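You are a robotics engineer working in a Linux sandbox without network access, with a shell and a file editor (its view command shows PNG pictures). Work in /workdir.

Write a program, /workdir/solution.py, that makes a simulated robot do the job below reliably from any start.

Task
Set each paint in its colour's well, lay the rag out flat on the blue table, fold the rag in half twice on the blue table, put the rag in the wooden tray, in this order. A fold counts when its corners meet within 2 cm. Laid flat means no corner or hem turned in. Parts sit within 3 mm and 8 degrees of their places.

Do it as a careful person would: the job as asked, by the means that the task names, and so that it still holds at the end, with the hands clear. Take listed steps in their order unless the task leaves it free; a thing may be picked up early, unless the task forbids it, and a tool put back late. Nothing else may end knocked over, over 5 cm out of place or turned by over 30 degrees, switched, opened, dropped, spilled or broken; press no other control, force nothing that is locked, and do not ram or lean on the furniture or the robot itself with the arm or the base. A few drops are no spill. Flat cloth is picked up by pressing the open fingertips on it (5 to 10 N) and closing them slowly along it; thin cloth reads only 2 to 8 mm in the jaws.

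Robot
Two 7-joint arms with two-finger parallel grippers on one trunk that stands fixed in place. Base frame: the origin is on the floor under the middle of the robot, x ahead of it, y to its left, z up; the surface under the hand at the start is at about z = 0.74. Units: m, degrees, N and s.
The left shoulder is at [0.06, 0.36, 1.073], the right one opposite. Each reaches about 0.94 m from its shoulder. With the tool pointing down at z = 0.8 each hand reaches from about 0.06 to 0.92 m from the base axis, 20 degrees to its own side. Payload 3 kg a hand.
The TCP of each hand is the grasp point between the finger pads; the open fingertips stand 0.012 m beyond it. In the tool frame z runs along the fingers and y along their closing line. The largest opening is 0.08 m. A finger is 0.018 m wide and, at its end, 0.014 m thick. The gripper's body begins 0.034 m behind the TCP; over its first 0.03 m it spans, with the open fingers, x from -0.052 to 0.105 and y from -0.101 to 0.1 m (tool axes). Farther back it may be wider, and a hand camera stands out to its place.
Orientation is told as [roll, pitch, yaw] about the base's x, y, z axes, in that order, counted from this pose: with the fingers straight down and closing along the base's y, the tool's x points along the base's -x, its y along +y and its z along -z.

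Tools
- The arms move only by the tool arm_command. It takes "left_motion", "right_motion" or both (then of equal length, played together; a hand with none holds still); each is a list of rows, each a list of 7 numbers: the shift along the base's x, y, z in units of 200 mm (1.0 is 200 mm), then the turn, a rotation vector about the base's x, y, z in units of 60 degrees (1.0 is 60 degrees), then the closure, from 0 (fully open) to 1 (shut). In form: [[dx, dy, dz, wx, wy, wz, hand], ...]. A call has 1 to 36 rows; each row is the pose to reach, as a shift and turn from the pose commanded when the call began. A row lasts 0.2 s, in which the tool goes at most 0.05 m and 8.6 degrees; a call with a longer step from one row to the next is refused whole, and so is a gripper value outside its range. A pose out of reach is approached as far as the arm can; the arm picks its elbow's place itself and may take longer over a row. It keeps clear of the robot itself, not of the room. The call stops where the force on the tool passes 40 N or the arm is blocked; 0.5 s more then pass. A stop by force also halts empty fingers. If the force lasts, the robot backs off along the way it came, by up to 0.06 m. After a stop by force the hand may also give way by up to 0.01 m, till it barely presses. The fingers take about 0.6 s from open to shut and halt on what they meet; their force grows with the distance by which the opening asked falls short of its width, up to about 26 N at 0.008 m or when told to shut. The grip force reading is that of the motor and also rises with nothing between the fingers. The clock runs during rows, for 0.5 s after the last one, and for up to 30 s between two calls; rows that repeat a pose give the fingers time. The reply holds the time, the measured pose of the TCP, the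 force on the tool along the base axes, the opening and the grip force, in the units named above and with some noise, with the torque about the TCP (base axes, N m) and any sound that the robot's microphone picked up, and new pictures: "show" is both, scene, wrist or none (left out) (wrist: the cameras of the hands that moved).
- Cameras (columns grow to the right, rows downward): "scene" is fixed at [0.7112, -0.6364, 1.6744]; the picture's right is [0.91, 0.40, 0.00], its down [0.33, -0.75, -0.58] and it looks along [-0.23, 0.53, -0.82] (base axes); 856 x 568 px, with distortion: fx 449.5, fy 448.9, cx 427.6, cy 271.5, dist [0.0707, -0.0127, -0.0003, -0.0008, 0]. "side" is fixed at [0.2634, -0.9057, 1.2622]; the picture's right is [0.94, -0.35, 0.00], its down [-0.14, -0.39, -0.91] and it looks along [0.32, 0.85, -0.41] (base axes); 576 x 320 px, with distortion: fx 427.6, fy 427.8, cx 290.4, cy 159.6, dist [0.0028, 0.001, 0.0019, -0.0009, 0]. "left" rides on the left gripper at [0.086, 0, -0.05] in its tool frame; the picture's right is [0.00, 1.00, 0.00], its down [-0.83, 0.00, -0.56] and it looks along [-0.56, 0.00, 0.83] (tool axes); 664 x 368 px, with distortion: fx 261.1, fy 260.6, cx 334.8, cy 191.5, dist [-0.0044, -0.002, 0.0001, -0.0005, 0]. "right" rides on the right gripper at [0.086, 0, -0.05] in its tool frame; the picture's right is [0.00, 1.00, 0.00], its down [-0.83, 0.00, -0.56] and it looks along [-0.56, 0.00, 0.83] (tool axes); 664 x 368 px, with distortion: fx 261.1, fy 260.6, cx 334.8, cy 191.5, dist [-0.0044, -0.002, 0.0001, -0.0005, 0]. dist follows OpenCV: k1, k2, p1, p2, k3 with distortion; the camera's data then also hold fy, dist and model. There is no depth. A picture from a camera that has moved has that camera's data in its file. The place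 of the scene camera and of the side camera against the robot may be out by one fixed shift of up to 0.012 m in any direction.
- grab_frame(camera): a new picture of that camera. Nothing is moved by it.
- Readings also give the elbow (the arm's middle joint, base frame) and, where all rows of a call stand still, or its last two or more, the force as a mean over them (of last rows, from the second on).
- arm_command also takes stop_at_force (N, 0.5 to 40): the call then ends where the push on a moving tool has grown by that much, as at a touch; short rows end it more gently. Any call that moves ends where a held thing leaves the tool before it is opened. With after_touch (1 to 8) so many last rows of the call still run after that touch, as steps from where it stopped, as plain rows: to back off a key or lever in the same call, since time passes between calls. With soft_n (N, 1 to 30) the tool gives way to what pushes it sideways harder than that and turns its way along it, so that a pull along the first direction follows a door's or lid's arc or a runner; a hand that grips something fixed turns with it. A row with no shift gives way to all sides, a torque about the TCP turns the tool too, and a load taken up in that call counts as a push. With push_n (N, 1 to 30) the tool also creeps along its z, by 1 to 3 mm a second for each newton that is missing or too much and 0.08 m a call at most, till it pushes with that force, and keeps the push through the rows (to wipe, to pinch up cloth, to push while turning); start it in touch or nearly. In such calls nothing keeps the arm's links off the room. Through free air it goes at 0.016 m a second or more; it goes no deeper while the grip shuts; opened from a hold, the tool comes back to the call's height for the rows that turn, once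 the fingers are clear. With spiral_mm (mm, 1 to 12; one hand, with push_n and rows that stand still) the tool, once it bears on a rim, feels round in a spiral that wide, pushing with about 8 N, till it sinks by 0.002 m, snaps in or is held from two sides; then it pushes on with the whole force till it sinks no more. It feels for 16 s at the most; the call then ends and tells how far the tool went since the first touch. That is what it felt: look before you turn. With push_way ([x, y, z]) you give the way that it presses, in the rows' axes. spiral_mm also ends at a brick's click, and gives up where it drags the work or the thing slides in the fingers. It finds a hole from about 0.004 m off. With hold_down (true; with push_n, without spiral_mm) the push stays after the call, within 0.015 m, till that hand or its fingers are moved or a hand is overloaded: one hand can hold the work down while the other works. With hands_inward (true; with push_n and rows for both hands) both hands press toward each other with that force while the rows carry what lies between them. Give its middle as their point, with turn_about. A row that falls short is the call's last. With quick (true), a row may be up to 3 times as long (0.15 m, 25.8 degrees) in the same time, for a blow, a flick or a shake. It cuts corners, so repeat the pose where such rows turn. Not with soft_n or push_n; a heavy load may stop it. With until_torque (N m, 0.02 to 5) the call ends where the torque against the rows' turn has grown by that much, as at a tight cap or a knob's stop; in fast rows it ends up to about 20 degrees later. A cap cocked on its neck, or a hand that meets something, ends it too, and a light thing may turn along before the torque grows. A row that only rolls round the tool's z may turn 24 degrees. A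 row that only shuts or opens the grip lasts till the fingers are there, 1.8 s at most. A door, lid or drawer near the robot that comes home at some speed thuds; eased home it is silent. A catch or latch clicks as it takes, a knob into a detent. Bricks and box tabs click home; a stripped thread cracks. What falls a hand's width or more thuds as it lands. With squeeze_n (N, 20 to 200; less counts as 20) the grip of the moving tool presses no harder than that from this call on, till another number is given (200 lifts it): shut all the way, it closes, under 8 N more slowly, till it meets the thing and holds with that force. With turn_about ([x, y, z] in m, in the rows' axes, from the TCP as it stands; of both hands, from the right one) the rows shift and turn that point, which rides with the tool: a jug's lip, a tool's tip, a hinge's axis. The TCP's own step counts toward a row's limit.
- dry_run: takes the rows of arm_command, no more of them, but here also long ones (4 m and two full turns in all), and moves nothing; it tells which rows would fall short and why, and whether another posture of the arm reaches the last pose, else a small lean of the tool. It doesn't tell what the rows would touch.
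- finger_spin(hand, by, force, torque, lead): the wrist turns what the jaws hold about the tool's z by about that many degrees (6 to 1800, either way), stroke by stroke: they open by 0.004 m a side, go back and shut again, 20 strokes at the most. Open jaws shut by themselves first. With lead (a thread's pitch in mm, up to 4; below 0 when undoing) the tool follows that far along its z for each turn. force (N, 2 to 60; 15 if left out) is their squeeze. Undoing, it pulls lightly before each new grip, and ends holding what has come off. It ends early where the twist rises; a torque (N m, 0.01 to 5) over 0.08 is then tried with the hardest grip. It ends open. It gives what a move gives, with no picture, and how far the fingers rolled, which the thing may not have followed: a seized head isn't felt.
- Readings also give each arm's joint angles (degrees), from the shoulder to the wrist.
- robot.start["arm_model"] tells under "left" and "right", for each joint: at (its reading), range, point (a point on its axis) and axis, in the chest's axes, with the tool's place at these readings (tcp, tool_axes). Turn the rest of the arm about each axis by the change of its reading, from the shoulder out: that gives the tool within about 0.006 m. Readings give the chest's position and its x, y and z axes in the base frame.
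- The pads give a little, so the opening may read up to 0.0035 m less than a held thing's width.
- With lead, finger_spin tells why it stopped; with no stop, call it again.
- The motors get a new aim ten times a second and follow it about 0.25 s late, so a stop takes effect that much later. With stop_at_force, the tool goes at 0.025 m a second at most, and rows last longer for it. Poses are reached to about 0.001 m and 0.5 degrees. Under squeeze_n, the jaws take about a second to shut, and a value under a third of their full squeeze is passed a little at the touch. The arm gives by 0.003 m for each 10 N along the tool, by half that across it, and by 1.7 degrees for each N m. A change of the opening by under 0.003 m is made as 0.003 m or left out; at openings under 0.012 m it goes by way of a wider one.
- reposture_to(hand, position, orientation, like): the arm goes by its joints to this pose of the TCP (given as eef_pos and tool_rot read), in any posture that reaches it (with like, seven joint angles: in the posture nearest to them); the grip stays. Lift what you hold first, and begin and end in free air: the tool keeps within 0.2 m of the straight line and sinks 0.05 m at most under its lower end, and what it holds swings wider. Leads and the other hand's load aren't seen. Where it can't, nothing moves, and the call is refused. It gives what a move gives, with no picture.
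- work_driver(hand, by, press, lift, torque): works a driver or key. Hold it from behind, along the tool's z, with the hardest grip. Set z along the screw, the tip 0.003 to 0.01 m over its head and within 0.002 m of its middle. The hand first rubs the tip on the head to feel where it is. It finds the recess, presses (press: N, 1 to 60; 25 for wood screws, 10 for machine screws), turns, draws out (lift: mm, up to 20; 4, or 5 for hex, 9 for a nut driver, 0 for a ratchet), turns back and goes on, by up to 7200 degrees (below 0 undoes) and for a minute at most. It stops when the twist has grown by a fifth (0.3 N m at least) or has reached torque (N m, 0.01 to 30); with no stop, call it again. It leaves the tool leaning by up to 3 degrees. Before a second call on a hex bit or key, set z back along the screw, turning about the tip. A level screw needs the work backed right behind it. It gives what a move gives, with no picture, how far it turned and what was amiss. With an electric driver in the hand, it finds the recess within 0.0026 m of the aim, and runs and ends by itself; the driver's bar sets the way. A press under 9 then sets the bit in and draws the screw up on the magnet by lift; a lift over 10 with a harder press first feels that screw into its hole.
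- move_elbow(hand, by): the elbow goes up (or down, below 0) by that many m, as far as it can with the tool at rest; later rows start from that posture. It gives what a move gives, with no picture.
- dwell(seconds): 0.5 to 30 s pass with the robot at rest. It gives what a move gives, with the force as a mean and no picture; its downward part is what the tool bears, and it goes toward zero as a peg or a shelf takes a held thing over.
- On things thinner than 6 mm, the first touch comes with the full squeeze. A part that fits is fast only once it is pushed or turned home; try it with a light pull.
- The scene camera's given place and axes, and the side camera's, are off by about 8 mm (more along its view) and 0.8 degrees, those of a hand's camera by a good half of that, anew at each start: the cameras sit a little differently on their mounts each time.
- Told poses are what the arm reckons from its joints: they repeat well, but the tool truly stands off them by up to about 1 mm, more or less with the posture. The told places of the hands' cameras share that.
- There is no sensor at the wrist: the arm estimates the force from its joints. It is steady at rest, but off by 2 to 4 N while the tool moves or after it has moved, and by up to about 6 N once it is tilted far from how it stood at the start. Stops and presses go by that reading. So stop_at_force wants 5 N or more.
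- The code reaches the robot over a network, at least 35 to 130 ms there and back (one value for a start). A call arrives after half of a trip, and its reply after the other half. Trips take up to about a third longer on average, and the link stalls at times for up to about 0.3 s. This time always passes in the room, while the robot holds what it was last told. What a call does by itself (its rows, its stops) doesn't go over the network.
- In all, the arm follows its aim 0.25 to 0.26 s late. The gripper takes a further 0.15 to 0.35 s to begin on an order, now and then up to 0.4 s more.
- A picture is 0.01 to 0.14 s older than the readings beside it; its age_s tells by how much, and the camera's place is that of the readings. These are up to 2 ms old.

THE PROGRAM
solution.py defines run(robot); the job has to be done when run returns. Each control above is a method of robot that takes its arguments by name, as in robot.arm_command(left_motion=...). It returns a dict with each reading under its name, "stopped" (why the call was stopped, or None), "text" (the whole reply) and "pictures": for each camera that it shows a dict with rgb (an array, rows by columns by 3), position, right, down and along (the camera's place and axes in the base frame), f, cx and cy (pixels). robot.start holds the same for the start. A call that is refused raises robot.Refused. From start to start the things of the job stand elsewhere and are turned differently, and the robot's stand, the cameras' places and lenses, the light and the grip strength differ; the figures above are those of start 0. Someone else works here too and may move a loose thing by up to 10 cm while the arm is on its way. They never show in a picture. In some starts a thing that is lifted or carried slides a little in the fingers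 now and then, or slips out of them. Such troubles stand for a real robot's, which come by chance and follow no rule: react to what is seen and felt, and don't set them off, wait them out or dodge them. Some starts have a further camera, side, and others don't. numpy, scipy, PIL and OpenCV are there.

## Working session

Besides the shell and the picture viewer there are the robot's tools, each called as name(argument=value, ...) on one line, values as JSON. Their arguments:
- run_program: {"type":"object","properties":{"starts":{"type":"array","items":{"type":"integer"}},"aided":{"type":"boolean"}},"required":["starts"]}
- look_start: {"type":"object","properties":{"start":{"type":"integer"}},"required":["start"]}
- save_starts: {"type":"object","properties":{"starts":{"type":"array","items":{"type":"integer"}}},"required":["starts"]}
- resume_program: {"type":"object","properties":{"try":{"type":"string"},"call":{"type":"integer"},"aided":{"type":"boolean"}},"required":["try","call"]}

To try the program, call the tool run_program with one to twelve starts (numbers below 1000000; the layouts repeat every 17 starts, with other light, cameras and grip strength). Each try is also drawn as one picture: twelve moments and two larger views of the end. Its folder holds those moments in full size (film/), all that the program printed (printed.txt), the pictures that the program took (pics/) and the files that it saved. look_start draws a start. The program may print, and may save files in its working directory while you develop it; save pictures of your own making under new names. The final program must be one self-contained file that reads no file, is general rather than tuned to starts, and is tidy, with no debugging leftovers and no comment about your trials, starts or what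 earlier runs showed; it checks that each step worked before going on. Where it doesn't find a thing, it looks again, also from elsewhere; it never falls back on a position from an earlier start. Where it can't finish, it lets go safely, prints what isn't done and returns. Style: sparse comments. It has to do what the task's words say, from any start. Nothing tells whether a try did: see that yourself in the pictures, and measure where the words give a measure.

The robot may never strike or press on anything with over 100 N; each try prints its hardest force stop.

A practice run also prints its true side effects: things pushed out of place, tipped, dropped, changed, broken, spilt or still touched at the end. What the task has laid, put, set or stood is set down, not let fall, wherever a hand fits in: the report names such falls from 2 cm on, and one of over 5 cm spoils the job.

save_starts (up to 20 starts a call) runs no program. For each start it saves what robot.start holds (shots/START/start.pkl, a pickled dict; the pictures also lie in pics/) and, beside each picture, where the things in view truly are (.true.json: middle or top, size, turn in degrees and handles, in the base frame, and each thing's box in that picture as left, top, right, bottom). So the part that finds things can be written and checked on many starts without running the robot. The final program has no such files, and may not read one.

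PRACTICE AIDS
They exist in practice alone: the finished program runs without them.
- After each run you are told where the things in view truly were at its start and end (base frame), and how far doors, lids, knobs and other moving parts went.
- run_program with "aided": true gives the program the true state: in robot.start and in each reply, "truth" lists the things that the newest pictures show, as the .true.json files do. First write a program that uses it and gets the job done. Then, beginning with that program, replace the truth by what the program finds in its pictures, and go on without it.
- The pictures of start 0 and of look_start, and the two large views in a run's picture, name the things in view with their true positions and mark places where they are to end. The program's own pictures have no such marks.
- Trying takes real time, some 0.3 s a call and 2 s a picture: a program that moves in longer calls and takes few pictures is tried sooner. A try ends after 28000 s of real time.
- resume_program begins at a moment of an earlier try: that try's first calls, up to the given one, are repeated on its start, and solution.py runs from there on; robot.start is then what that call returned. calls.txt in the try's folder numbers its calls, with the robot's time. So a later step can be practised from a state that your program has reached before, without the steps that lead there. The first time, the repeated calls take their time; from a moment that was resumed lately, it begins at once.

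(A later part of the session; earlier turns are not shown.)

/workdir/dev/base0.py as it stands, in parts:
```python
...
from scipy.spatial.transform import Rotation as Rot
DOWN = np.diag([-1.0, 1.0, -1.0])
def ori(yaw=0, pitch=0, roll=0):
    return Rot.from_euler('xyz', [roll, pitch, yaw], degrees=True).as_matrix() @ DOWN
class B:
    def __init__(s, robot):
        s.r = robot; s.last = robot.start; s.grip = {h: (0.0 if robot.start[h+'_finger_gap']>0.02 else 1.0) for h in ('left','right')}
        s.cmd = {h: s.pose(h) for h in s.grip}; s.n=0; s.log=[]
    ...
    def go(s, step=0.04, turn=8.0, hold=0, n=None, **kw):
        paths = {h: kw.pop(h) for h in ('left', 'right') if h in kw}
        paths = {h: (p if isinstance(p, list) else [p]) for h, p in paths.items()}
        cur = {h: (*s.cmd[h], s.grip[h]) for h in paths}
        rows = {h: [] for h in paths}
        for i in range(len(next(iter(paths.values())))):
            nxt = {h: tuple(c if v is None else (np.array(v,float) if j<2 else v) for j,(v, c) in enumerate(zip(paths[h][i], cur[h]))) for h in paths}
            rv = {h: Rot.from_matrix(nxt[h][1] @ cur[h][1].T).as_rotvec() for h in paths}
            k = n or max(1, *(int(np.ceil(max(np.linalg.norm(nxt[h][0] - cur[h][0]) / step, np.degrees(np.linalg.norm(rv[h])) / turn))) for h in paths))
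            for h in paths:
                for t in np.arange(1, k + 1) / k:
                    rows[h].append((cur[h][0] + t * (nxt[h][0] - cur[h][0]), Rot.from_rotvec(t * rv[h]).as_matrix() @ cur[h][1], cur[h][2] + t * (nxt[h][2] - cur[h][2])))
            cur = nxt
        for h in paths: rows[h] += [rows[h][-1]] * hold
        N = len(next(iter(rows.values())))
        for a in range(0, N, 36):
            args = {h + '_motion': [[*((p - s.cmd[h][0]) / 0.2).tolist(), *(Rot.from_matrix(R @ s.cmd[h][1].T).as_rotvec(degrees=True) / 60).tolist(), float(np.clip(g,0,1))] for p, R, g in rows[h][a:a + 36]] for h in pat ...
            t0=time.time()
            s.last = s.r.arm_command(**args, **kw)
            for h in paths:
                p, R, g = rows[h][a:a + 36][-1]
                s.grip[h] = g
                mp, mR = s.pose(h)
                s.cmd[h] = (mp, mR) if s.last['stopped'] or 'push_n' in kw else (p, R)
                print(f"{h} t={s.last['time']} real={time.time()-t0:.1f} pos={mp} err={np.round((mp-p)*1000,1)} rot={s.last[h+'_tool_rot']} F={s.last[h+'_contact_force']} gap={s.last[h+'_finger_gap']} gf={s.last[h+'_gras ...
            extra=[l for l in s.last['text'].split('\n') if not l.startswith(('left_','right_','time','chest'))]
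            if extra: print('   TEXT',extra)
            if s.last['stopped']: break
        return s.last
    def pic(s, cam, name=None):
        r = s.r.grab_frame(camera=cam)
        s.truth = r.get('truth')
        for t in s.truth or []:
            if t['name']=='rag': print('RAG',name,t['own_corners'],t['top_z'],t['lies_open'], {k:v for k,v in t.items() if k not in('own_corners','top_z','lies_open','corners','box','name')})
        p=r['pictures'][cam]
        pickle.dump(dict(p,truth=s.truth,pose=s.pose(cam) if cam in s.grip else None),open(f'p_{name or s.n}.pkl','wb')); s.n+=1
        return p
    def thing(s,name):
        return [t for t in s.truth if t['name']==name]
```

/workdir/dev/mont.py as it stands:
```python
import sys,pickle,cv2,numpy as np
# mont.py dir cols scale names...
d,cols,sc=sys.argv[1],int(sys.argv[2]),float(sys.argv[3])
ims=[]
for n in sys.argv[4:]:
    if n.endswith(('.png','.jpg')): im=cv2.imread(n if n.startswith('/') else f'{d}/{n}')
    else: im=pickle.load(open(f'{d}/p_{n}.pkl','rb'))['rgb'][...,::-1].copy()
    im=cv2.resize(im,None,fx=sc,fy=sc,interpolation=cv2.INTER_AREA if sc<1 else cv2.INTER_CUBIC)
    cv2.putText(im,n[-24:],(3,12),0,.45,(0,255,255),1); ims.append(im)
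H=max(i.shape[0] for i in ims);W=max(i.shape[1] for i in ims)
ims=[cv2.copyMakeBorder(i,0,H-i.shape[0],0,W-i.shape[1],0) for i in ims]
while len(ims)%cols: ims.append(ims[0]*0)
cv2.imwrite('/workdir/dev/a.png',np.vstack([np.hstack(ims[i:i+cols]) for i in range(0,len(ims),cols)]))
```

View /workdir/dev/a.png

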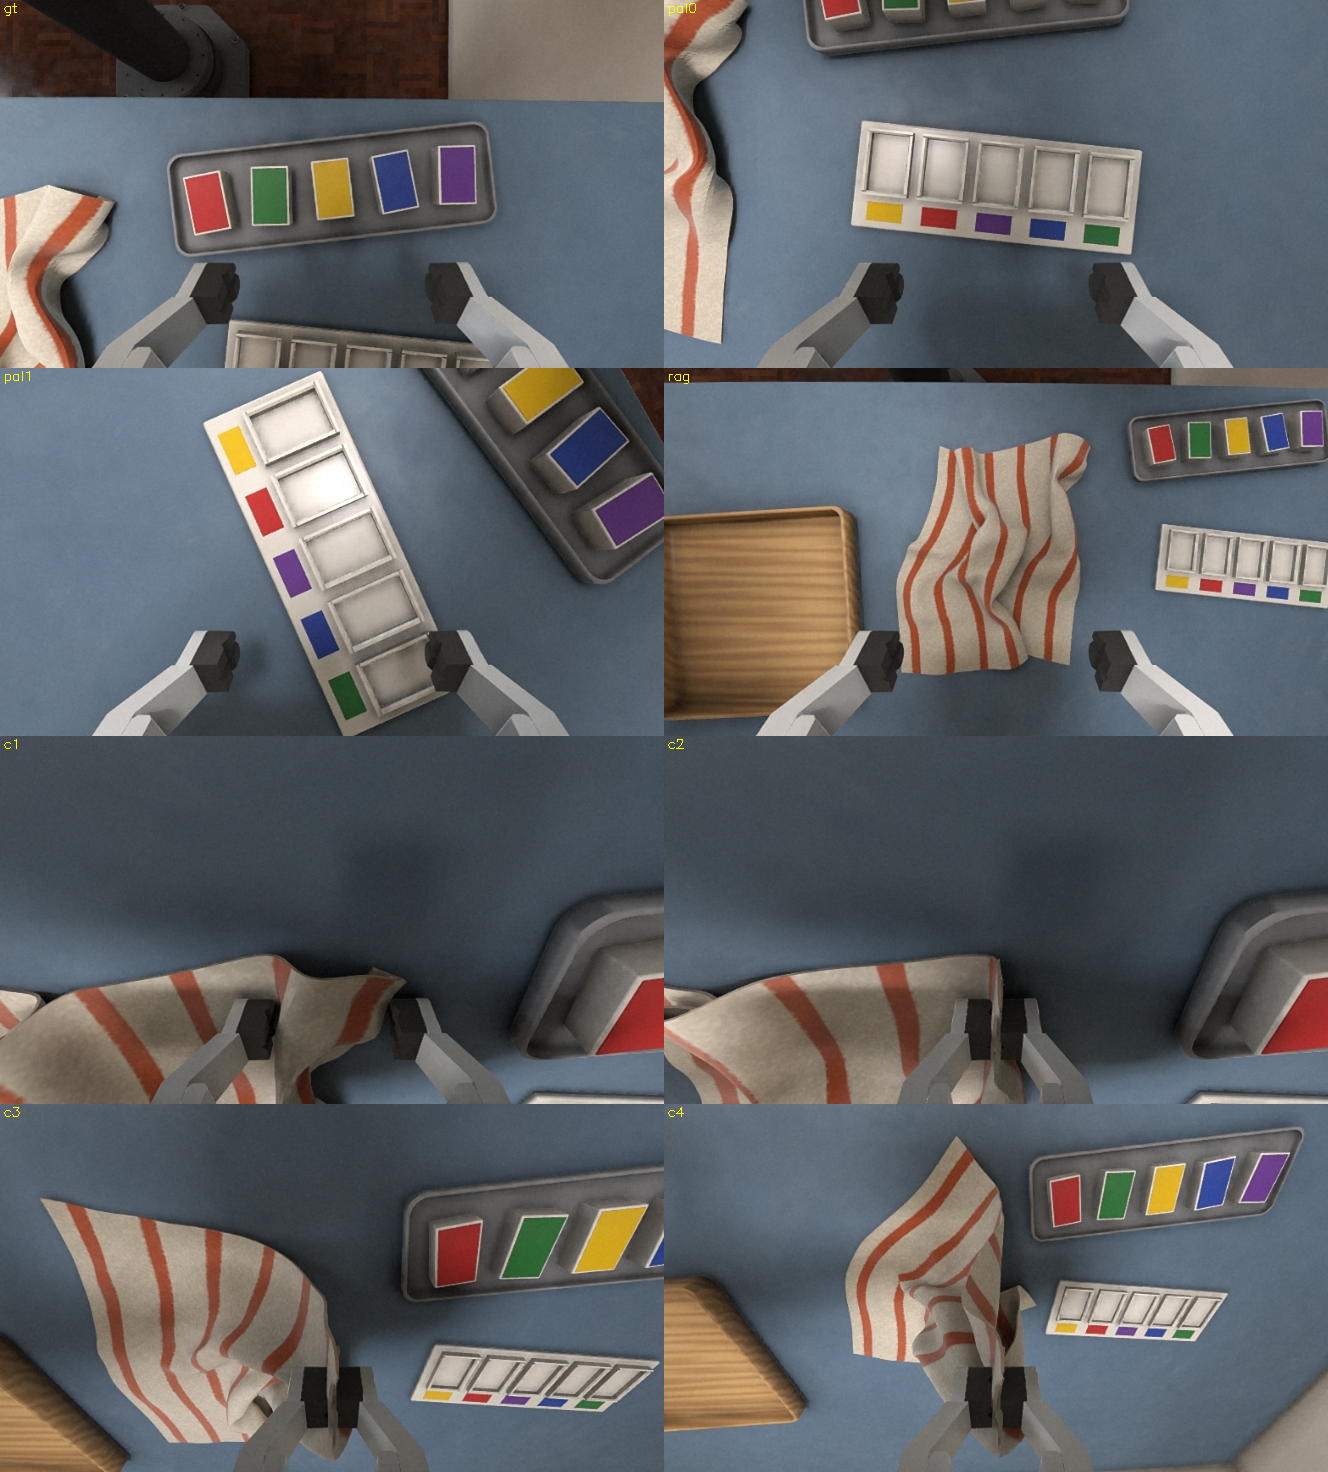

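```bash
cd /workdir; python3 - <<'E'
s=open('dev/base0.py').read()
s=s.replace("DOWN = np","LOG=open('log.txt','w')\ndef log(*a): print(*a,file=LOG,flush=True)\nDOWN = np",1)
s=s.replace("print(f\"{h}","log(f\"{h}").replace("if extra: print('   TEXT',extra)","""extra=[l for l in extra if 'joints allow' not in l and not l.startswith('stopped in')]
            if extra: log('   TEXT',extra)
            for t in s.last.get('truth') or []:
                if t['name']=='rag': log('     rag',t['own_corners'],t['top_z'],t['lies_open'])""").replace("print('RAG'","log('RAG'").replace("s.last['stopped'] or '')","(s.last['stopped'] or '')[:90])")
s+='''
    def look(b,c,h,yaw,name,hand='left',pitch=34):
        R=ori(yaw,pitch); cam=np.array([c[0],c[1],0.74+h])
        b.go(**{hand:(cam-R@[0.086,0,-0.05],R,None)},hold=1); b.pic(hand,name)
    def pinch(b,pts,op=0.04,force=7):
        g=1-op/0.08
        b.go(**{h:([*p[:2],0.80],R,g) for h,(p,R) in pts.items()},hold=2)
        b.go(**{h:([*p[:2],0.762],R,g) for h,(p,R) in pts.items()})
        for h,(p,R) in pts.items(): b.go(**{h:([*p[:2],0.745],R,g)},stop_at_force=6)
        b.go(**{h:(None,None,1) for h in pts},n=10,hold=3,push_n=force)
'''
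open('dev/base0.py','w').write(s)
E
cat > dev/e2.py <<'E'
def run(robot):
    b=B(robot); b.truth=robot.start['truth']
    wt=b.thing('wooden tray')[0]; rag=b.thing('rag')[0]
    yaw=(wt['yaw']+45)%90-45; n=np.array([np.sin(np.radians(yaw)),-np.cos(np.radians(yaw))])
    p=np.array(wt['centre'][:2])+0.116*n
    b.go(right=[([*p,0.85],ori(yaw),0.5),([*p,0.80],None,None)]); b.pic('right','t0')
    b.go(right=([*p,0.765],None,None),stop_at_force=10)
    b.go(right=(None,None,1),n=3,hold=3);b.pic('right','t1')
    b.go(right=([p[0],-0.42,0.767],ori(0),None),step=0.02);b.pic('right','t2'); log(b.thing('wooden tray'))
    b.go(right=(None,None,0.5),n=2,hold=2)
    b.go(right=([p[0],-0.42,0.9],None,None))
    c=np.array(rag['own_corners'])
    L=c[0][:2]+[0.02,-0.015]; Rr=c[1][:2]+[0.02,0.015]
    b.go(left=([*L,0.9],ori(-90),0.5),right=([*Rr,0.9],ori(90),0.5))
    b.pinch({'left':(L,ori(-90)),'right':(Rr,ori(90))})
    b.pic('left','g1');b.pic('right','g2');b.pic('scene','g3')
    b.go(left=[([*L,0.85],None,None),([0.6,0.15,1.08],None,None)],right=[([*Rr,0.85],None,None),([0.6,-0.05,1.08],None,None)],hold=3)
    b.pic('scene','h0')
    for w in(0.23,0.25,0.26,0.27,0.28):
        b.go(left=([0.6,0.05+w/2,1.08],None,None),right=([0.6,0.05-w/2,1.08],None,None),step=0.01,hold=3)
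    b.pic('scene','h1');b.pic('side','h2');b.pic('left','h3');b.pic('right','h4')
    w=0.26
    P=[(0.76,1.08),(0.76,1.02),(0.62,0.90),(0.50,0.80),(0.42,0.77),(0.40,0.756)]
    b.go(left=[([x,0.05+w/2,z],None,None) for x,z in P],right=[([x,0.05-w/2,z],None,None) for x,z in P],step=0.025,hold=2)
    b.pic('scene','l0');b.pic('left','l1')
    b.go(left=(None,None,0.5),right=(None,None,0.5),n=4,hold=2)
    b.go(left=([0.4,0.2,0.9],None,None),right=([0.4,-0.1,0.9],None,None))
    b.go(right=([0.45,-0.35,1.0],ori(0),0),left=([0.45,0.2,1.0],ori(0),0))
    b.look([0.58,0.05],0.33,0,'flat')
E
cat dev/base0.py dev/e2.py > solution.py
```

```text
(no output)
```

run_program(starts=[10], aided=true)

```text
start 10: the program ran to its end; ended at 75 s after 37 calls; force stops 0; side effects: cloth tray was pushed out of place; picture: runs/003_start10/film.png
truly, at the start (base frame, m): enamel palette middle [0.577, 0.557, 0.745], turned 84.0 degrees; paint pan middle [0.419, 0.531, 0.751], turned -83.0 degrees; paint pan middle [0.43, 0.439, 0.751], turned -78.0 degrees; paint pan middle [0.408, 0.623, 0.751], turned -88.0 degrees; paint pan middle [0.414, 0.577, 0.751], turned -78.0 degrees; paint pan middle [0.425, 0.485, 0.751], turned -88.0 degrees; rag middle [0.567, 0.244, 0.75], its own corners [[0.426, 0.344, 0.741], [0.429, 0.17, 0.744], [0.714, 0.123, 0.741], [0.704, 0.335, 0.741]], 59% lying open; blue table top [0.695, 0.24, 0.74], turned 90.0 degrees; cloth tray top [0.636, -0.047, 0.745], turned -86.0 degrees; wooden tray middle [0.636, -0.047, 0.755], turned -86.0 degrees; grey paint tray middle [0.419, 0.531, 0.745], turned -83.0 degrees
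truly, at the end (base frame, m): enamel palette middle [0.577, 0.557, 0.745], turned 84.0 degrees; paint pan middle [0.419, 0.531, 0.751], turned -83.0 degrees; paint pan middle [0.43, 0.439, 0.751], turned -78.0 degrees; paint pan middle [0.408, 0.623, 0.751], turned -88.0 degrees; paint pan middle [0.414, 0.577, 0.751], turned -78.0 degrees; paint pan middle [0.425, 0.485, 0.751], turned -88.0 degrees; rag middle [0.53, 0.04, 0.742], its own corners [[0.392, 0.198, 0.741], [0.387, -0.101, 0.743], [0.684, -0.119, 0.741], [0.672, 0.198, 0.741]], 93% lying open; blue table top [0.695, 0.24, 0.74], turned 90.0 degrees; cloth tray top [0.644, -0.302, 0.745], turned -90.0 degrees; wooden tray middle [0.644, -0.302, 0.755], turned -90.0 degrees
```

```bash
cd /workdir; grep -v '^     rag' runs/003_start10/log.txt | cut -c1-190 | awk 'NR>4' | sed 's/real=//; s/err=//' | head -70; python3 dev/mont.py runs/003_start10 3 0.8 t1 g1 g2 h3 h4 h2 l1 flat h1
```

```text
RAG t1 [[0.426, 0.344, 0.741], [0.429, 0.17, 0.744], [0.714, 0.123, 0.741], [0.704, 0.335, 0.741]] 0.783 0.59 {'centre': [0.567, 0.244, 0.75]}
right t=9.7 4.2 pos=[ 0.6443 -0.4197  0.7668] [ 0.2  0.3 -0.2] rot=[-0.1, -0.2, -0.2] F=[0.6, -1.3, 0.8] gap=0.0048 gf=19.7 
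RAG t2 [[0.426, 0.344, 0.741], [0.429, 0.17, 0.744], [0.714, 0.123, 0.741], [0.704, 0.335, 0.741]] 0.783 0.59 {'centre': [0.567, 0.244, 0.75]}
[{'name': 'wooden tray', 'centre': [0.644, -0.302, 0.756], 'size': [0.24, 0.24, 0.03], 'yaw': -90.0, 'tilt': 0, 'foot_top_z': [0.74, 0.771]}]
right t=11.8 2.2 pos=[ 0.6441 -0.4199  0.7669] [ 0.   0.1 -0.1] rot=[-0.1, -0.2, -0.2] F=[-0.9, -0.7, 0.3] gap=0.04 gf=0.0 
right t=13.2 1.8 pos=[ 0.6442 -0.4202  0.9012] [ 0.1 -0.2  1.2] rot=[0.0, -0.1, -0.1] F=[0.9, -1.5, 0.7] gap=0.04 gf=0.0 
left t=17.0 3.4 pos=[0.4461 0.329  0.9   ] [0.1 0.  0. ] rot=[0.0, 0.1, -90.0] F=[-0.9, -0.5, 1.0] gap=0.04 gf=0.1 
right t=17.0 3.4 pos=[0.4488 0.1854 0.9001] [-0.2  0.4  0.1] rot=[0.0, 0.0, 90.1] F=[-0.4, 0.0, -1.4] gap=0.04 gf=0.0 
left t=18.6 1.8 pos=[0.4453 0.3291 0.8002] [-0.7  0.1  0.2] rot=[-0.1, 0.1, -89.8] F=[1.5, 0.0, 0.2] gap=0.04 gf=0.0 
right t=18.6 1.8 pos=[0.4487 0.1851 0.7997] [-0.3  0.1 -0.3] rot=[0.1, -0.1, 90.0] F=[2.2, -0.4, -1.0] gap=0.04 gf=0.1 
left t=20.1 2.4 pos=[0.4456 0.3286 0.762 ] [-0.4 -0.4  0. ] rot=[-0.1, 0.1, -89.8] F=[0.3, 0.4, 0.5] gap=0.04 gf=0.1 
right t=20.1 2.4 pos=[0.4479 0.1852 0.7617] [-1.1  0.2 -0.3] rot=[0.1, -0.1, 90.0] F=[-0.3, -1.2, -0.1] gap=0.04 gf=0.1 
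left t=21.4 2.6 pos=[0.4459 0.3294 0.754 ] [-0.1  0.4  9. ] rot=[-0.1, 0.1, -89.8] F=[0.4, -0.4, 0.7] gap=0.04 gf=0.2 stopped in row 1 (left hand): the force on the tool changed by 
right t=22.7 2.5 pos=[0.4482 0.1854 0.7542] [-0.8  0.4  9.2] rot=[0.0, 0.0, 90.0] F=[0.2, 0.1, 1.5] gap=0.04 gf=0.0 stopped in row 1 (right hand): the force on the tool changed by a
left t=31.1 23.5 pos=[0.4457 0.3292 0.7541] [-0.2 -0.2  0.1] rot=[0.0, 0.2, -89.8] F=[0.3, 0.4, 3.0] gap=0.0035 gf=5.3 
right t=31.1 23.5 pos=[0.4484 0.1863 0.7541] [ 0.2  0.9 -0.1] rot=[-0.3, -0.2, 90.2] F=[-1.1, -0.3, 7.8] gap=0.0032 gf=20.2 
RAG g1 [[0.443, 0.37, 0.744], [0.447, 0.172, 0.744], [0.714, 0.123, 0.741], [0.699, 0.339, 0.741]] 0.781 0.59 {'centre': [0.562, 0.243, 0.749]}
RAG g2 [[0.44, 0.369, 0.744], [0.447, 0.172, 0.743], [0.714, 0.123, 0.741], [0.699, 0.339, 0.741]] 0.781 0.59 {'centre': [0.562, 0.243, 0.749]}
RAG g3 [[0.444, 0.371, 0.744], [0.447, 0.172, 0.744], [0.714, 0.123, 0.741], [0.699, 0.339, 0.741]] 0.781 0.59 {'centre': [0.562, 0.243, 0.749]}
left t=35.9 13.9 pos=[0.6    0.1501 1.0774] [ 0.   0.1 -2.6] rot=[0.0, 0.3, -89.8] F=[-1.0, -0.9, 0.4] gap=0.0035 gf=4.6 
right t=35.9 13.9 pos=[ 0.6006 -0.0507  1.0768] [ 0.6 -0.7 -3.2] rot=[-0.1, -0.2, 90.1] F=[1.1, 0.7, -1.3] gap=0.0026 gf=20.4 
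RAG h0 [[0.592, 0.189, 1.068], [0.6, -0.065, 1.066], [0.607, -0.07, 0.78], [0.665, 0.095, 0.821]] 1.081 0.16 {'centre': [0.6, 0.052, 0.941]}
left t=37.5 3.5 pos=[0.6006 0.1654 1.0787] [ 0.6  0.4 -1.3] rot=[0.0, 0.3, -89.8] F=[-0.3, 0.0, -0.8] gap=0.0035 gf=4.5 
right t=37.5 3.5 pos=[ 0.6005 -0.0661  1.0773] [ 0.5 -1.1 -2.7] rot=[-0.1, -0.2, 90.1] F=[0.4, 0.9, -0.7] gap=0.0026 gf=20.2 
left t=38.9 2.8 pos=[0.6006 0.175  1.078 ] [ 0.6  0.  -2. ] rot=[0.0, 0.3, -89.8] F=[0.6, -1.8, 1.0] gap=0.0035 gf=4.7 
right t=38.9 2.8 pos=[ 0.6004 -0.0758  1.077 ] [ 0.4 -0.8 -3. ] rot=[-0.1, -0.2, 90.2] F=[0.5, 0.6, 0.0] gap=0.0026 gf=19.8 
left t=40.3 3.6 pos=[0.6002 0.1778 1.078 ] [ 0.2 -2.2 -2. ] rot=[0.1, 0.1, -89.9] F=[-0.3, -4.7, 0.6] gap=0.0035 gf=5.0 
right t=40.3 3.6 pos=[ 0.5997 -0.0787  1.077 ] [-0.3  1.3 -3. ] rot=[-0.1, -0.3, 90.3] F=[1.5, 4.8, -0.3] gap=0.0026 gf=20.1 
left t=41.7 3.8 pos=[0.6    0.1811 1.0785] [ 0.  -3.9 -1.5] rot=[0.1, 0.0, -89.9] F=[0.9, -8.2, 0.7] gap=0.0035 gf=5.3 
right t=41.7 3.8 pos=[ 0.5998 -0.083   1.0771] [-0.2  2.  -2.9] rot=[-0.1, -0.4, 90.3] F=[0.6, 7.9, -1.1] gap=0.0026 gf=20.1 
left t=43.0 4.5 pos=[0.6006 0.1887 1.079 ] [ 0.6 -1.3 -1. ] rot=[0.1, 0.1, -89.9] F=[0.4, -4.3, 0.4] gap=0.0032 gf=4.3 
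right t=43.0 4.5 pos=[ 0.6003 -0.0889  1.0767] [ 0.3  1.1 -3.3] rot=[-0.1, -0.3, 90.2] F=[0.2, 4.9, -1.2] gap=0.0026 gf=20.0 
RAG h1 [[0.604, 0.21, 1.047], [0.6, -0.104, 1.066], [0.589, -0.088, 0.782], [0.614, 0.209, 0.803]] 1.081 0.09 {'centre': [0.606, 0.051, 0.942]}
RAG h2 [[0.604, 0.21, 1.047], [0.6, -0.104, 1.066], [0.597, -0.09, 0.782], [0.621, 0.208, 0.804]] 1.081 0.1 {'centre': [0.606, 0.051, 0.942]}
RAG h3 [[0.604, 0.21, 1.047], [0.6, -0.104, 1.066], [0.601, -0.09, 0.781], [0.621, 0.208, 0.803]] 1.081 0.1 {'centre': [0.606, 0.051, 0.942]}
RAG h4 [[0.604, 0.21, 1.047], [0.6, -0.104, 1.066], [0.6, -0.089, 0.781], [0.625, 0.207, 0.804]] 1.081 0.1 {'centre': [0.606, 0.05, 0.942]}
left t=50.4 22.5 pos=[0.4004 0.1799 0.7557] [ 0.4 -0.1 -0.3] rot=[0.2, 0.2, -89.8] F=[1.4, -0.1, 3.4] gap=0.0032 gf=4.6 
right t=50.4 22.5 pos=[ 0.4001 -0.0804  0.7547] [ 0.1 -0.4 -1.3] rot=[-0.1, -0.2, 90.1] F=[1.0, 0.2, 2.3] gap=0.0026 gf=20.4 
RAG l0 [[0.399, 0.194, 0.741], [0.4, -0.095, 0.744], [0.684, -0.119, 0.741], [0.67, 0.199, 0.741]] 0.759 0.91 {'centre': [0.529, 0.04, 0.742]}
RAG l1 [[0.399, 0.194, 0.741], [0.4, -0.095, 0.744], [0.684, -0.119, 0.741], [0.67, 0.199, 0.741]] 0.759 0.91 {'centre': [0.529, 0.04, 0.742]}
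left t=67.0 30.0 pos=[0.4004 0.1801 0.7548] [ 0.4  0.1 -1.2] rot=[0.2, 0.2, -89.8] F=[1.4, 0.4, 0.4] gap=0.0403 gf=0.0 
right t=67.0 30.0 pos=[ 0.4003 -0.0814  0.754 ] [ 0.3 -1.4 -2. ] rot=[-0.2, 0.0, 90.2] F=[0.8, -0.6, 3.4] gap=0.0394 gf=0.0 
left t=69.1 2.8 pos=[0.4011 0.1997 0.8978] [ 1.1 -0.3 -2.2] rot=[0.2, 0.3, -89.8] F=[-0.1, -0.1, 0.0] gap=0.0403 gf=0.0 
right t=69.1 2.8 pos=[ 0.4004 -0.1011  0.8972] [ 0.4 -1.1 -2.8] rot=[0.0, 0.0, 90.2] F=[2.3, 0.5, -0.4] gap=0.0397 gf=0.1 
left t=72.8 2.2 pos=[0.4505 0.2005 0.9984] [ 0.5  0.5 -1.6] rot=[-0.1, -0.4, -0.1] F=[0.0, -0.9, -0.5] gap=0.08 gf=0.0 
right t=72.8 2.2 pos=[ 0.4502 -0.351   0.9974] [ 0.2 -1.  -2.6] rot=[0.4, 0.0, 0.0] F=[1.7, -0.6, -0.5] gap=0.0797 gf=0.1 
left t=74.8 2.0 pos=[0.6235 0.0503 0.9783] [ 0.2  0.3 -2.2] rot=[-0.2, 34.0, -0.3] F=[-0.9, -1.6, 1.5] gap=0.08 gf=0.1 
RAG flat [[0.392, 0.198, 0.741], [0.387, -0.101, 0.743], [0.684, -0.119, 0.741], [0.672, 0.198, 0.741]] 0.755 0.93 {'centre': [0.53, 0.04, 0.742]}
```

View /workdir/dev/a.png

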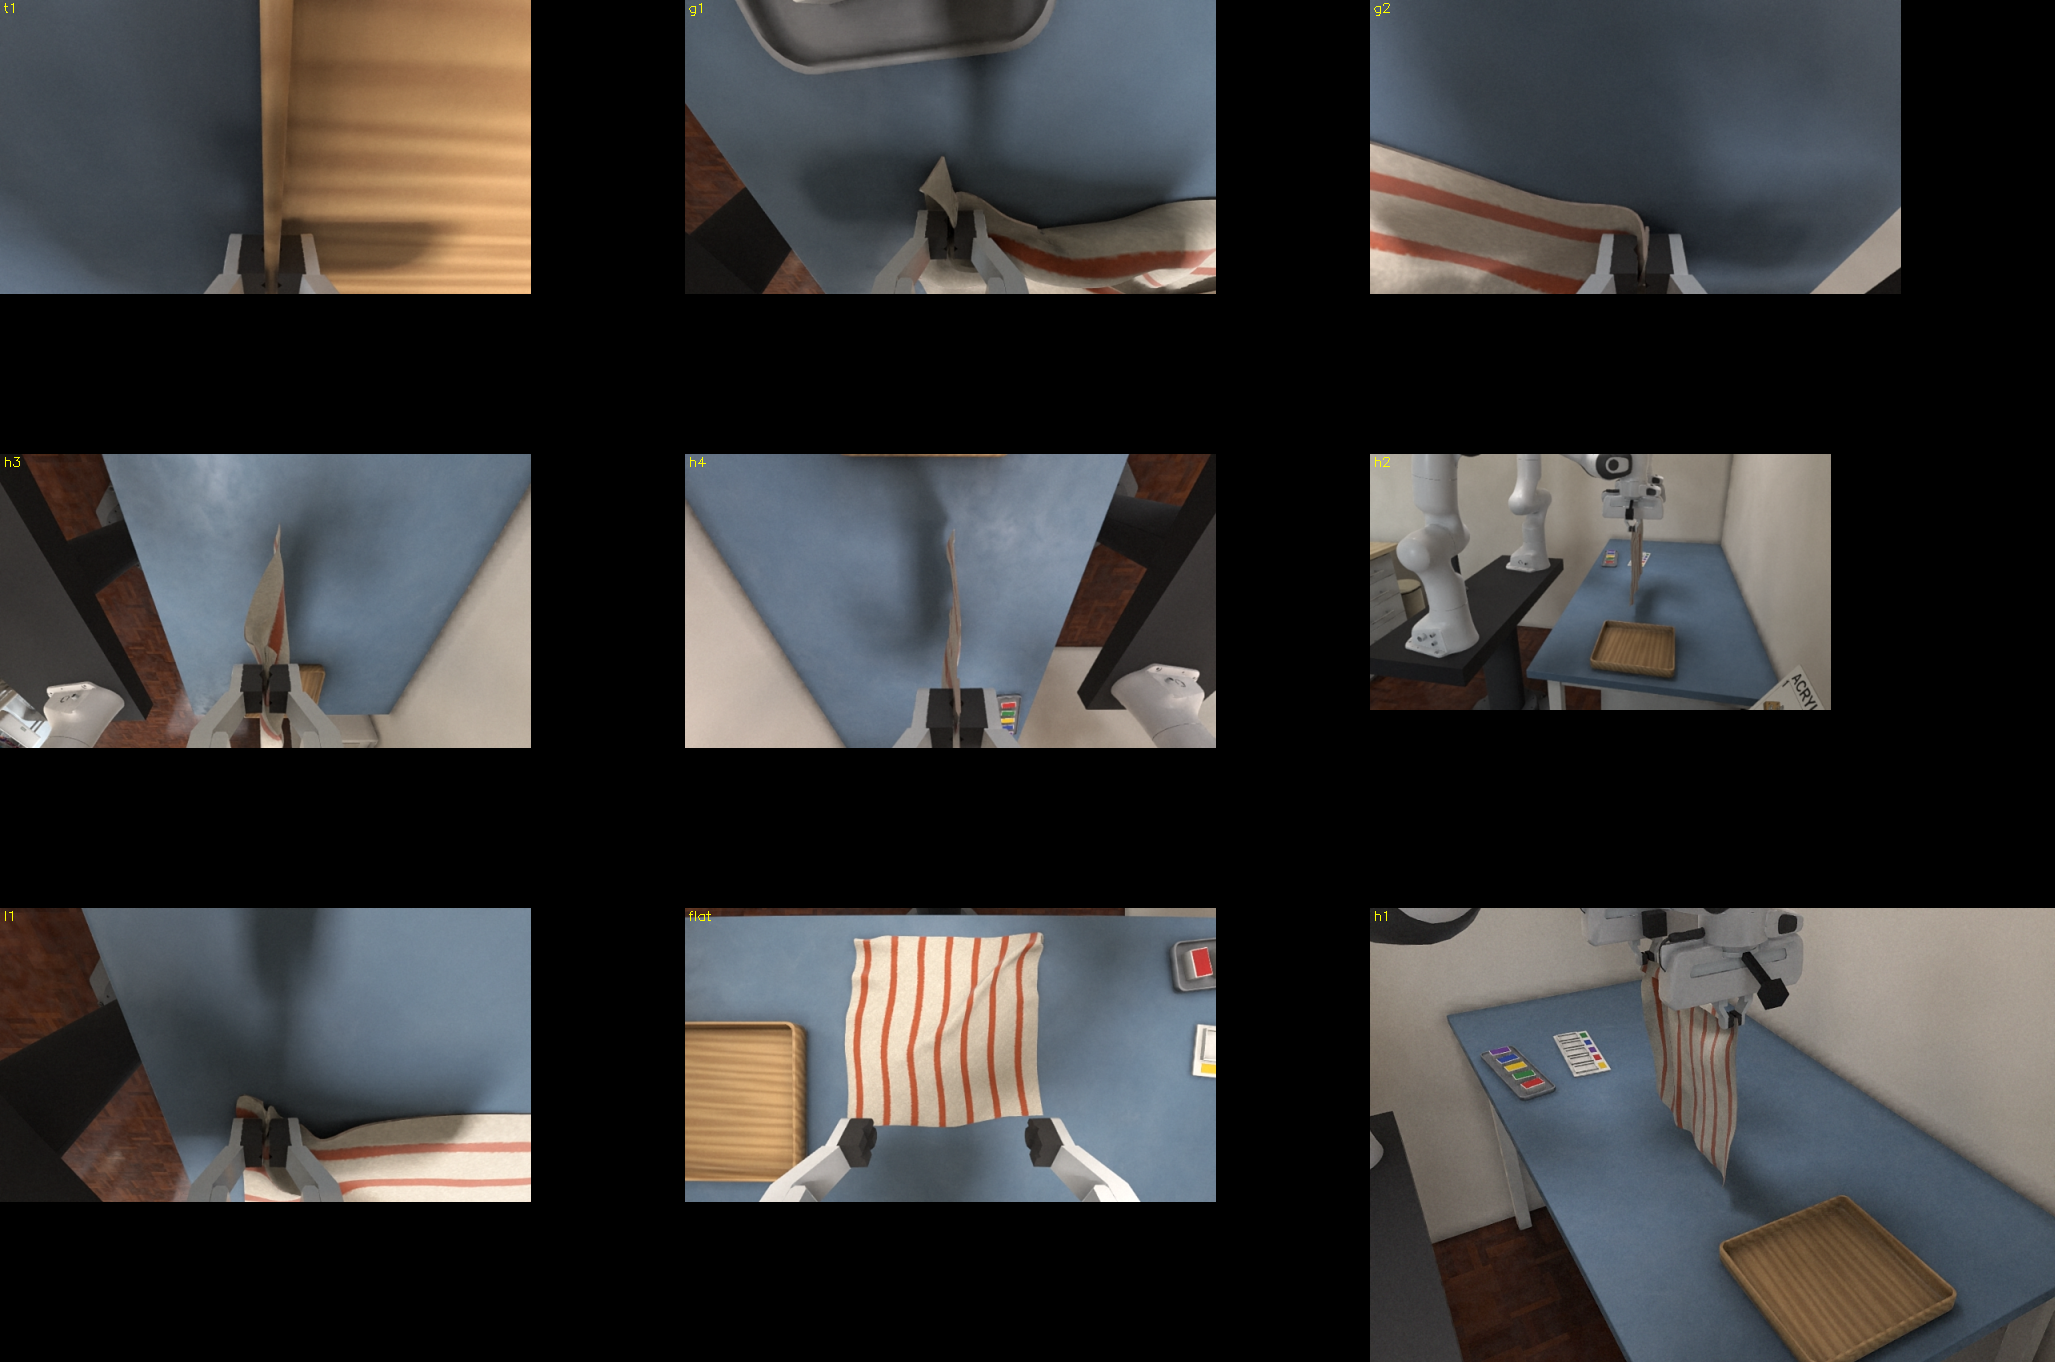

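```bash
cd /workdir; tail -3 runs/003_start10/calls.txt | cut -c1-200; python3 - <<'E'
s=open('dev/base0.py').read()
s=s.replace("(0.0 if robot.start[h+'_finger_gap']>0.02 else 1.0)","(max(0,1-robot.start[h+'_finger_gap']/0.08) if robot.start[h+'_finger_gap']>0.014 else 1.0)")
s=s.replace("b.go(**{h:(None,None,1) for h in pts},n=10,hold=3,push_n=force)","b.go(**{h:(None,None,1) for h in pts},n=3,hold=3,push_n=force)")
s=s.replace("""log(f"{h} t={s.last['time']} real={time.time()-t0:.1f} pos={mp} err={np.round((mp-p)*1000,1)} rot={s.last[h+'_tool_rot']} F""","""log(f"{h[0]} t={s.last['time']} {time.time()-t0:.0f}s {mp} F""").replace("[:90]","[:17]")
s+='''
    def rag(b):
        return np.array([t for t in b.last.get('truth') or b.truth if t['name']=='rag'][0]['own_corners'])
'''
open('dev/base0.py','w').write(s)
E
cat > dev/e3.py <<'E'
def run(robot):
    b=B(robot); b.pic('left')
    def grab(op,ins,side):
        c=np.array(b.thing('rag')[0]['own_corners'])
        L=c[0][:2]+[ins,-side]; Rr=c[1][:2]+[ins,side]
        b.go(left=([*L,0.88],ori(-90),0.5),right=([*Rr,0.88],ori(90),0.5))
        b.pinch({'left':(L,ori(-90)),'right':(Rr,ori(90))},op=op)
        return c,L,Rr
    c,L,Rr=grab(0.03,0.013,0.015)
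    b.pic('left','g1');b.pic('right','g2')
    w=0.29
    P=[(0.45,0.80),(0.6,1.0),(0.72,1.08)]
    b.go(left=[([x,0.05+w/2-.01,z],None,None) for x,z in P],right=[([x,0.05-w/2+.01,z],None,None) for x,z in P],hold=2)
    for w in(0.28,0.29):
        b.go(left=([0.72,0.05+w/2,1.08],None,None),right=([0.72,0.05-w/2,1.08],None,None),step=0.01,hold=3)
    w=0.286
    P=[(0.72,1.04),(0.62,0.92),(0.50,0.81),(0.44,0.77),(0.41,0.756)]
    b.go(left=[([x,0.05+w/2,z],None,None) for x,z in P],right=[([x,0.05-w/2,z],None,None) for x,z in P],step=0.025,hold=2)
    b.pic('left','l1')
    b.go(left=(None,None,0.6),right=(None,None,0.6),n=1,hold=2)
    b.pic('left','l2')
    b.go(left=(b.cmd['left'][0]+[0,0,.1],None,None),right=(b.cmd['right'][0]+[0,0,.1],None,None))
    b.go(right=([0.45,-0.3,1.0],ori(0),0),left=([0.45,0.2,1.0],ori(0),0))
    b.look([0.56,0.05],0.33,0,'flat')
    c,L,Rr=grab(0.03,0.013,0.015)
    b.pic('left','f0')
    x0=L[0]; x1=(c[2][0]+c[3][0])/2-0.025
    T=np.linspace(0,np.pi,9)[1:]
    def arc(p,q): return [([p[0]+(q[0]-p[0])*(1-np.cos(t))/2,p[1]+(q[1]-p[1])*t/np.pi,0.76+0.10*np.sin(t)],None,None) for t in T]
    b.go(left=arc(L,c[3][:2]+[-0.025,-0.015]),right=arc(Rr,c[2][:2]+[-0.025,0.015]),step=0.025,hold=2)
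    b.pic('left','f1');b.pic('right','f2')
    b.go(left=(None,None,0.6),right=(None,None,0.6),n=1,hold=2)
    b.pic('left','f3');b.pic('right','f4')
    b.go(left=(b.cmd['left'][0]+[0.02,0,.05],None,None),right=(b.cmd['right'][0]+[0.02,0,.05],None,None),step=0.01)
    b.pic('left','f5');b.pic('right','f6')
    b.go(right=([0.45,-0.3,1.0],ori(0),0),left=([0.45,0.2,1.0],ori(0),0))
    b.look([0.6,0.05],0.3,0,'fold')
E
cat dev/base0.py dev/e3.py > solution.py
```

```text
35 72.8 s arm_command
36 74.8 s arm_command
37 74.9 s grab_frame
```

resume_program(try="runs/003_start10", call=37, aided=true)

```text
start 10: the program ran to its end; ended at 144 s after 39 calls; force stops 0; side effects: cloth tray was pushed out of place; picture: runs/004_start10/film.png
truly, at the start (base frame, m): enamel palette middle [0.577, 0.557, 0.745], turned 84.0 degrees; paint pan middle [0.419, 0.531, 0.751], turned -83.0 degrees; paint pan middle [0.43, 0.439, 0.751], turned -78.0 degrees; paint pan middle [0.408, 0.623, 0.751], turned -88.0 degrees; paint pan middle [0.414, 0.577, 0.751], turned -78.0 degrees; paint pan middle [0.425, 0.485, 0.751], turned -88.0 degrees; rag middle [0.567, 0.244, 0.75], its own corners [[0.426, 0.344, 0.741], [0.429, 0.17, 0.744], [0.714, 0.123, 0.741], [0.704, 0.335, 0.741]], 59% lying open; blue table top [0.695, 0.24, 0.74], turned 90.0 degrees; cloth tray top [0.636, -0.047, 0.745], turned -86.0 degrees; wooden tray middle [0.636, -0.047, 0.755], turned -86.0 degrees; grey paint tray middle [0.419, 0.531, 0.745], turned -83.0 degrees
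truly, at the end (base frame, m): enamel palette middle [0.577, 0.557, 0.745], turned 84.0 degrees; paint pan middle [0.419, 0.531, 0.751], turned -83.0 degrees; paint pan middle [0.43, 0.439, 0.751], turned -78.0 degrees; paint pan middle [0.408, 0.623, 0.751], turned -88.0 degrees; paint pan middle [0.414, 0.577, 0.751], turned -78.0 degrees; paint pan middle [0.425, 0.485, 0.751], turned -88.0 degrees; rag middle [0.628, 0.057, 0.745], its own corners [[0.624, 0.196, 0.743], [0.658, -0.088, 0.745], [0.699, -0.093, 0.741], [0.649, 0.216, 0.741]], 40% lying open; blue table top [0.695, 0.24, 0.74], turned 90.0 degrees; cloth tray top [0.644, -0.302, 0.745], turned -90.0 degrees; wooden tray middle [0.644, -0.302, 0.755], turned -90.0 degrees
```

```bash
cd /workdir; grep -v '^     rag' runs/004_start10/log.txt | grep -v 'gap=0.0[3-8]' | cut -c1-150 | head -70; python3 dev/mont.py runs/004_start10 3 0.7 g1 g2 l1 l2 flat f0 f1 f2 f3 f5 f6 fold
```

```text
RAG None [[0.392, 0.198, 0.741], [0.387, -0.101, 0.743], [0.684, -0.119, 0.741], [0.672, 0.198, 0.741]] 0.755 0.93 {'centre': [0.53, 0.04, 0.742]}
l t=79.6 2s [0.4045 0.1834 0.8   ] F=[0.1, -0.4, 0.5] gap=0.0294 gf=0.1 
r t=79.6 2s [ 0.3998 -0.0869  0.7993] F=[1.6, -0.3, 1.0] gap=0.0298 gf=0.0 
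l t=80.5 2s [0.4049 0.1835 0.762 ] F=[-0.4, -2.3, 0.7] gap=0.0294 gf=0.1 
r t=80.5 2s [ 0.4001 -0.0863  0.7618] F=[0.3, -0.3, 0.3] gap=0.0298 gf=0.0 
l t=81.8 4s [0.4057 0.1833 0.7546] F=[0.9, -0.4, 1.3] gap=0.0294 gf=0.0 stopped in row 1 
r t=83.1 4s [ 0.4001 -0.0861  0.7541] F=[1.2, 0.1, 2.1] gap=0.0298 gf=0.1 stopped in row 1 
l t=90.3 21s [0.4054 0.1828 0.7542] F=[-1.1, 0.0, 6.9] gap=0.0032 gf=5.1 
r t=90.3 21s [ 0.3999 -0.0859  0.7539] F=[-1.2, -1.3, 6.7] gap=0.0032 gf=4.4 
RAG g1 [[0.404, 0.187, 0.74], [0.399, -0.1, 0.742], [0.677, -0.118, 0.741], [0.665, 0.199, 0.741]] 0.757 0.91 {'centre': [0.524, 0.041, 0.742]}
RAG g2 [[0.404, 0.187, 0.74], [0.399, -0.1, 0.742], [0.677, -0.118, 0.741], [0.665, 0.199, 0.741]] 0.757 0.91 {'centre': [0.524, 0.041, 0.742]}
l t=94.0 13s [0.7199 0.1855 1.0774] F=[-0.6, 0.6, -0.3] gap=0.0032 gf=4.5 
r t=94.0 13s [ 0.7199 -0.086   1.0775] F=[1.7, -0.2, -0.1] gap=0.0029 gf=4.5 
l t=95.4 4s [0.72   0.19   1.0775] F=[-0.7, -2.0, 0.1] gap=0.0032 gf=4.9 
r t=95.4 4s [ 0.7201 -0.0901  1.0772] F=[0.5, 2.1, -1.3] gap=0.0029 gf=4.1 
l t=96.8 5s [0.7202 0.194  1.0777] F=[-0.7, -3.9, 0.6] gap=0.0032 gf=5.0 
r t=96.8 5s [ 0.7193 -0.0946  1.0767] F=[1.0, 3.6, 0.4] gap=0.0029 gf=4.1 
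l t=102.0 17s [0.4123 0.1922 0.7581] F=[2.6, -2.2, 10.6] gap=0.0038 gf=5.9 
r t=102.0 17s [ 0.41   -0.0933  0.7543] F=[0.7, 2.7, 2.1] gap=0.0029 gf=4.7 
RAG l1 [[0.417, 0.192, 0.74], [0.409, -0.108, 0.742], [0.697, -0.096, 0.741], [0.676, 0.22, 0.741]] 0.764 0.91 {'centre': [0.537, 0.052, 0.743]}
RAG l2 [[0.41, 0.185, 0.741], [0.399, -0.108, 0.742], [0.696, -0.096, 0.741], [0.676, 0.22, 0.741]] 0.767 0.93 {'centre': [0.537, 0.051, 0.742]}
RAG flat [[0.399, 0.191, 0.741], [0.39, -0.107, 0.742], [0.696, -0.096, 0.741], [0.676, 0.22, 0.741]] 0.761 0.96 {'centre': [0.535, 0.051, 0.742]}
l t=119.4 3s [0.4124 0.1768 0.7548] F=[-0.8, -1.8, 5.1] gap=0.0202 gf=0.1 stopped in row 1 
r t=120.6 3s [ 0.4029 -0.0928  0.7542] F=[0.5, -0.6, 2.6] gap=0.0298 gf=0.1 stopped in row 1 
l t=128.0 17s [0.4129 0.1765 0.7549] F=[-1.2, -1.7, 7.6] gap=0.0026 gf=4.3 
r t=128.0 17s [ 0.4031 -0.0922  0.754 ] F=[1.1, 0.4, 7.3] gap=0.0029 gf=5.7 
RAG f0 [[0.4, 0.185, 0.741], [0.403, -0.106, 0.741], [0.689, -0.098, 0.741], [0.65, 0.219, 0.741]] 0.76 0.91 {'centre': [0.524, 0.047, 0.742]}
l t=132.6 12s [0.6507 0.2034 0.7583] F=[0.7, -4.8, 1.9] gap=0.0026 gf=4.3 
r t=132.6 12s [ 0.6701 -0.0788  0.7574] F=[0.4, 4.2, 0.7] gap=0.0029 gf=5.7 
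RAG f1 [[0.635, 0.197, 0.743], [0.67, -0.092, 0.745], [0.697, -0.095, 0.741], [0.647, 0.217, 0.741]] 0.762 0.39 {'centre': [0.627, 0.056, 0.745]}
RAG f2 [[0.635, 0.197, 0.743], [0.67, -0.092, 0.745], [0.697, -0.095, 0.741], [0.647, 0.217, 0.741]] 0.762 0.39 {'centre': [0.627, 0.056, 0.745]}
RAG f3 [[0.624, 0.196, 0.742], [0.659, -0.088, 0.745], [0.699, -0.093, 0.741], [0.647, 0.216, 0.741]] 0.762 0.4 {'centre': [0.627, 0.057, 0.745]}
RAG f4 [[0.624, 0.196, 0.742], [0.659, -0.088, 0.745], [0.699, -0.093, 0.741], [0.647, 0.216, 0.741]] 0.762 0.4 {'centre': [0.627, 0.057, 0.745]}
RAG f5 [[0.624, 0.196, 0.743], [0.658, -0.088, 0.745], [0.699, -0.093, 0.741], [0.649, 0.216, 0.741]] 0.763 0.4 {'centre': [0.628, 0.057, 0.745]}
RAG f6 [[0.624, 0.196, 0.743], [0.658, -0.088, 0.745], [0.699, -0.093, 0.741], [0.649, 0.216, 0.741]] 0.763 0.4 {'centre': [0.628, 0.057, 0.745]}
RAG fold [[0.624, 0.196, 0.743], [0.658, -0.088, 0.745], [0.699, -0.093, 0.741], [0.649, 0.216, 0.741]] 0.763 0.4 {'centre': [0.628, 0.057, 0.745]}
```

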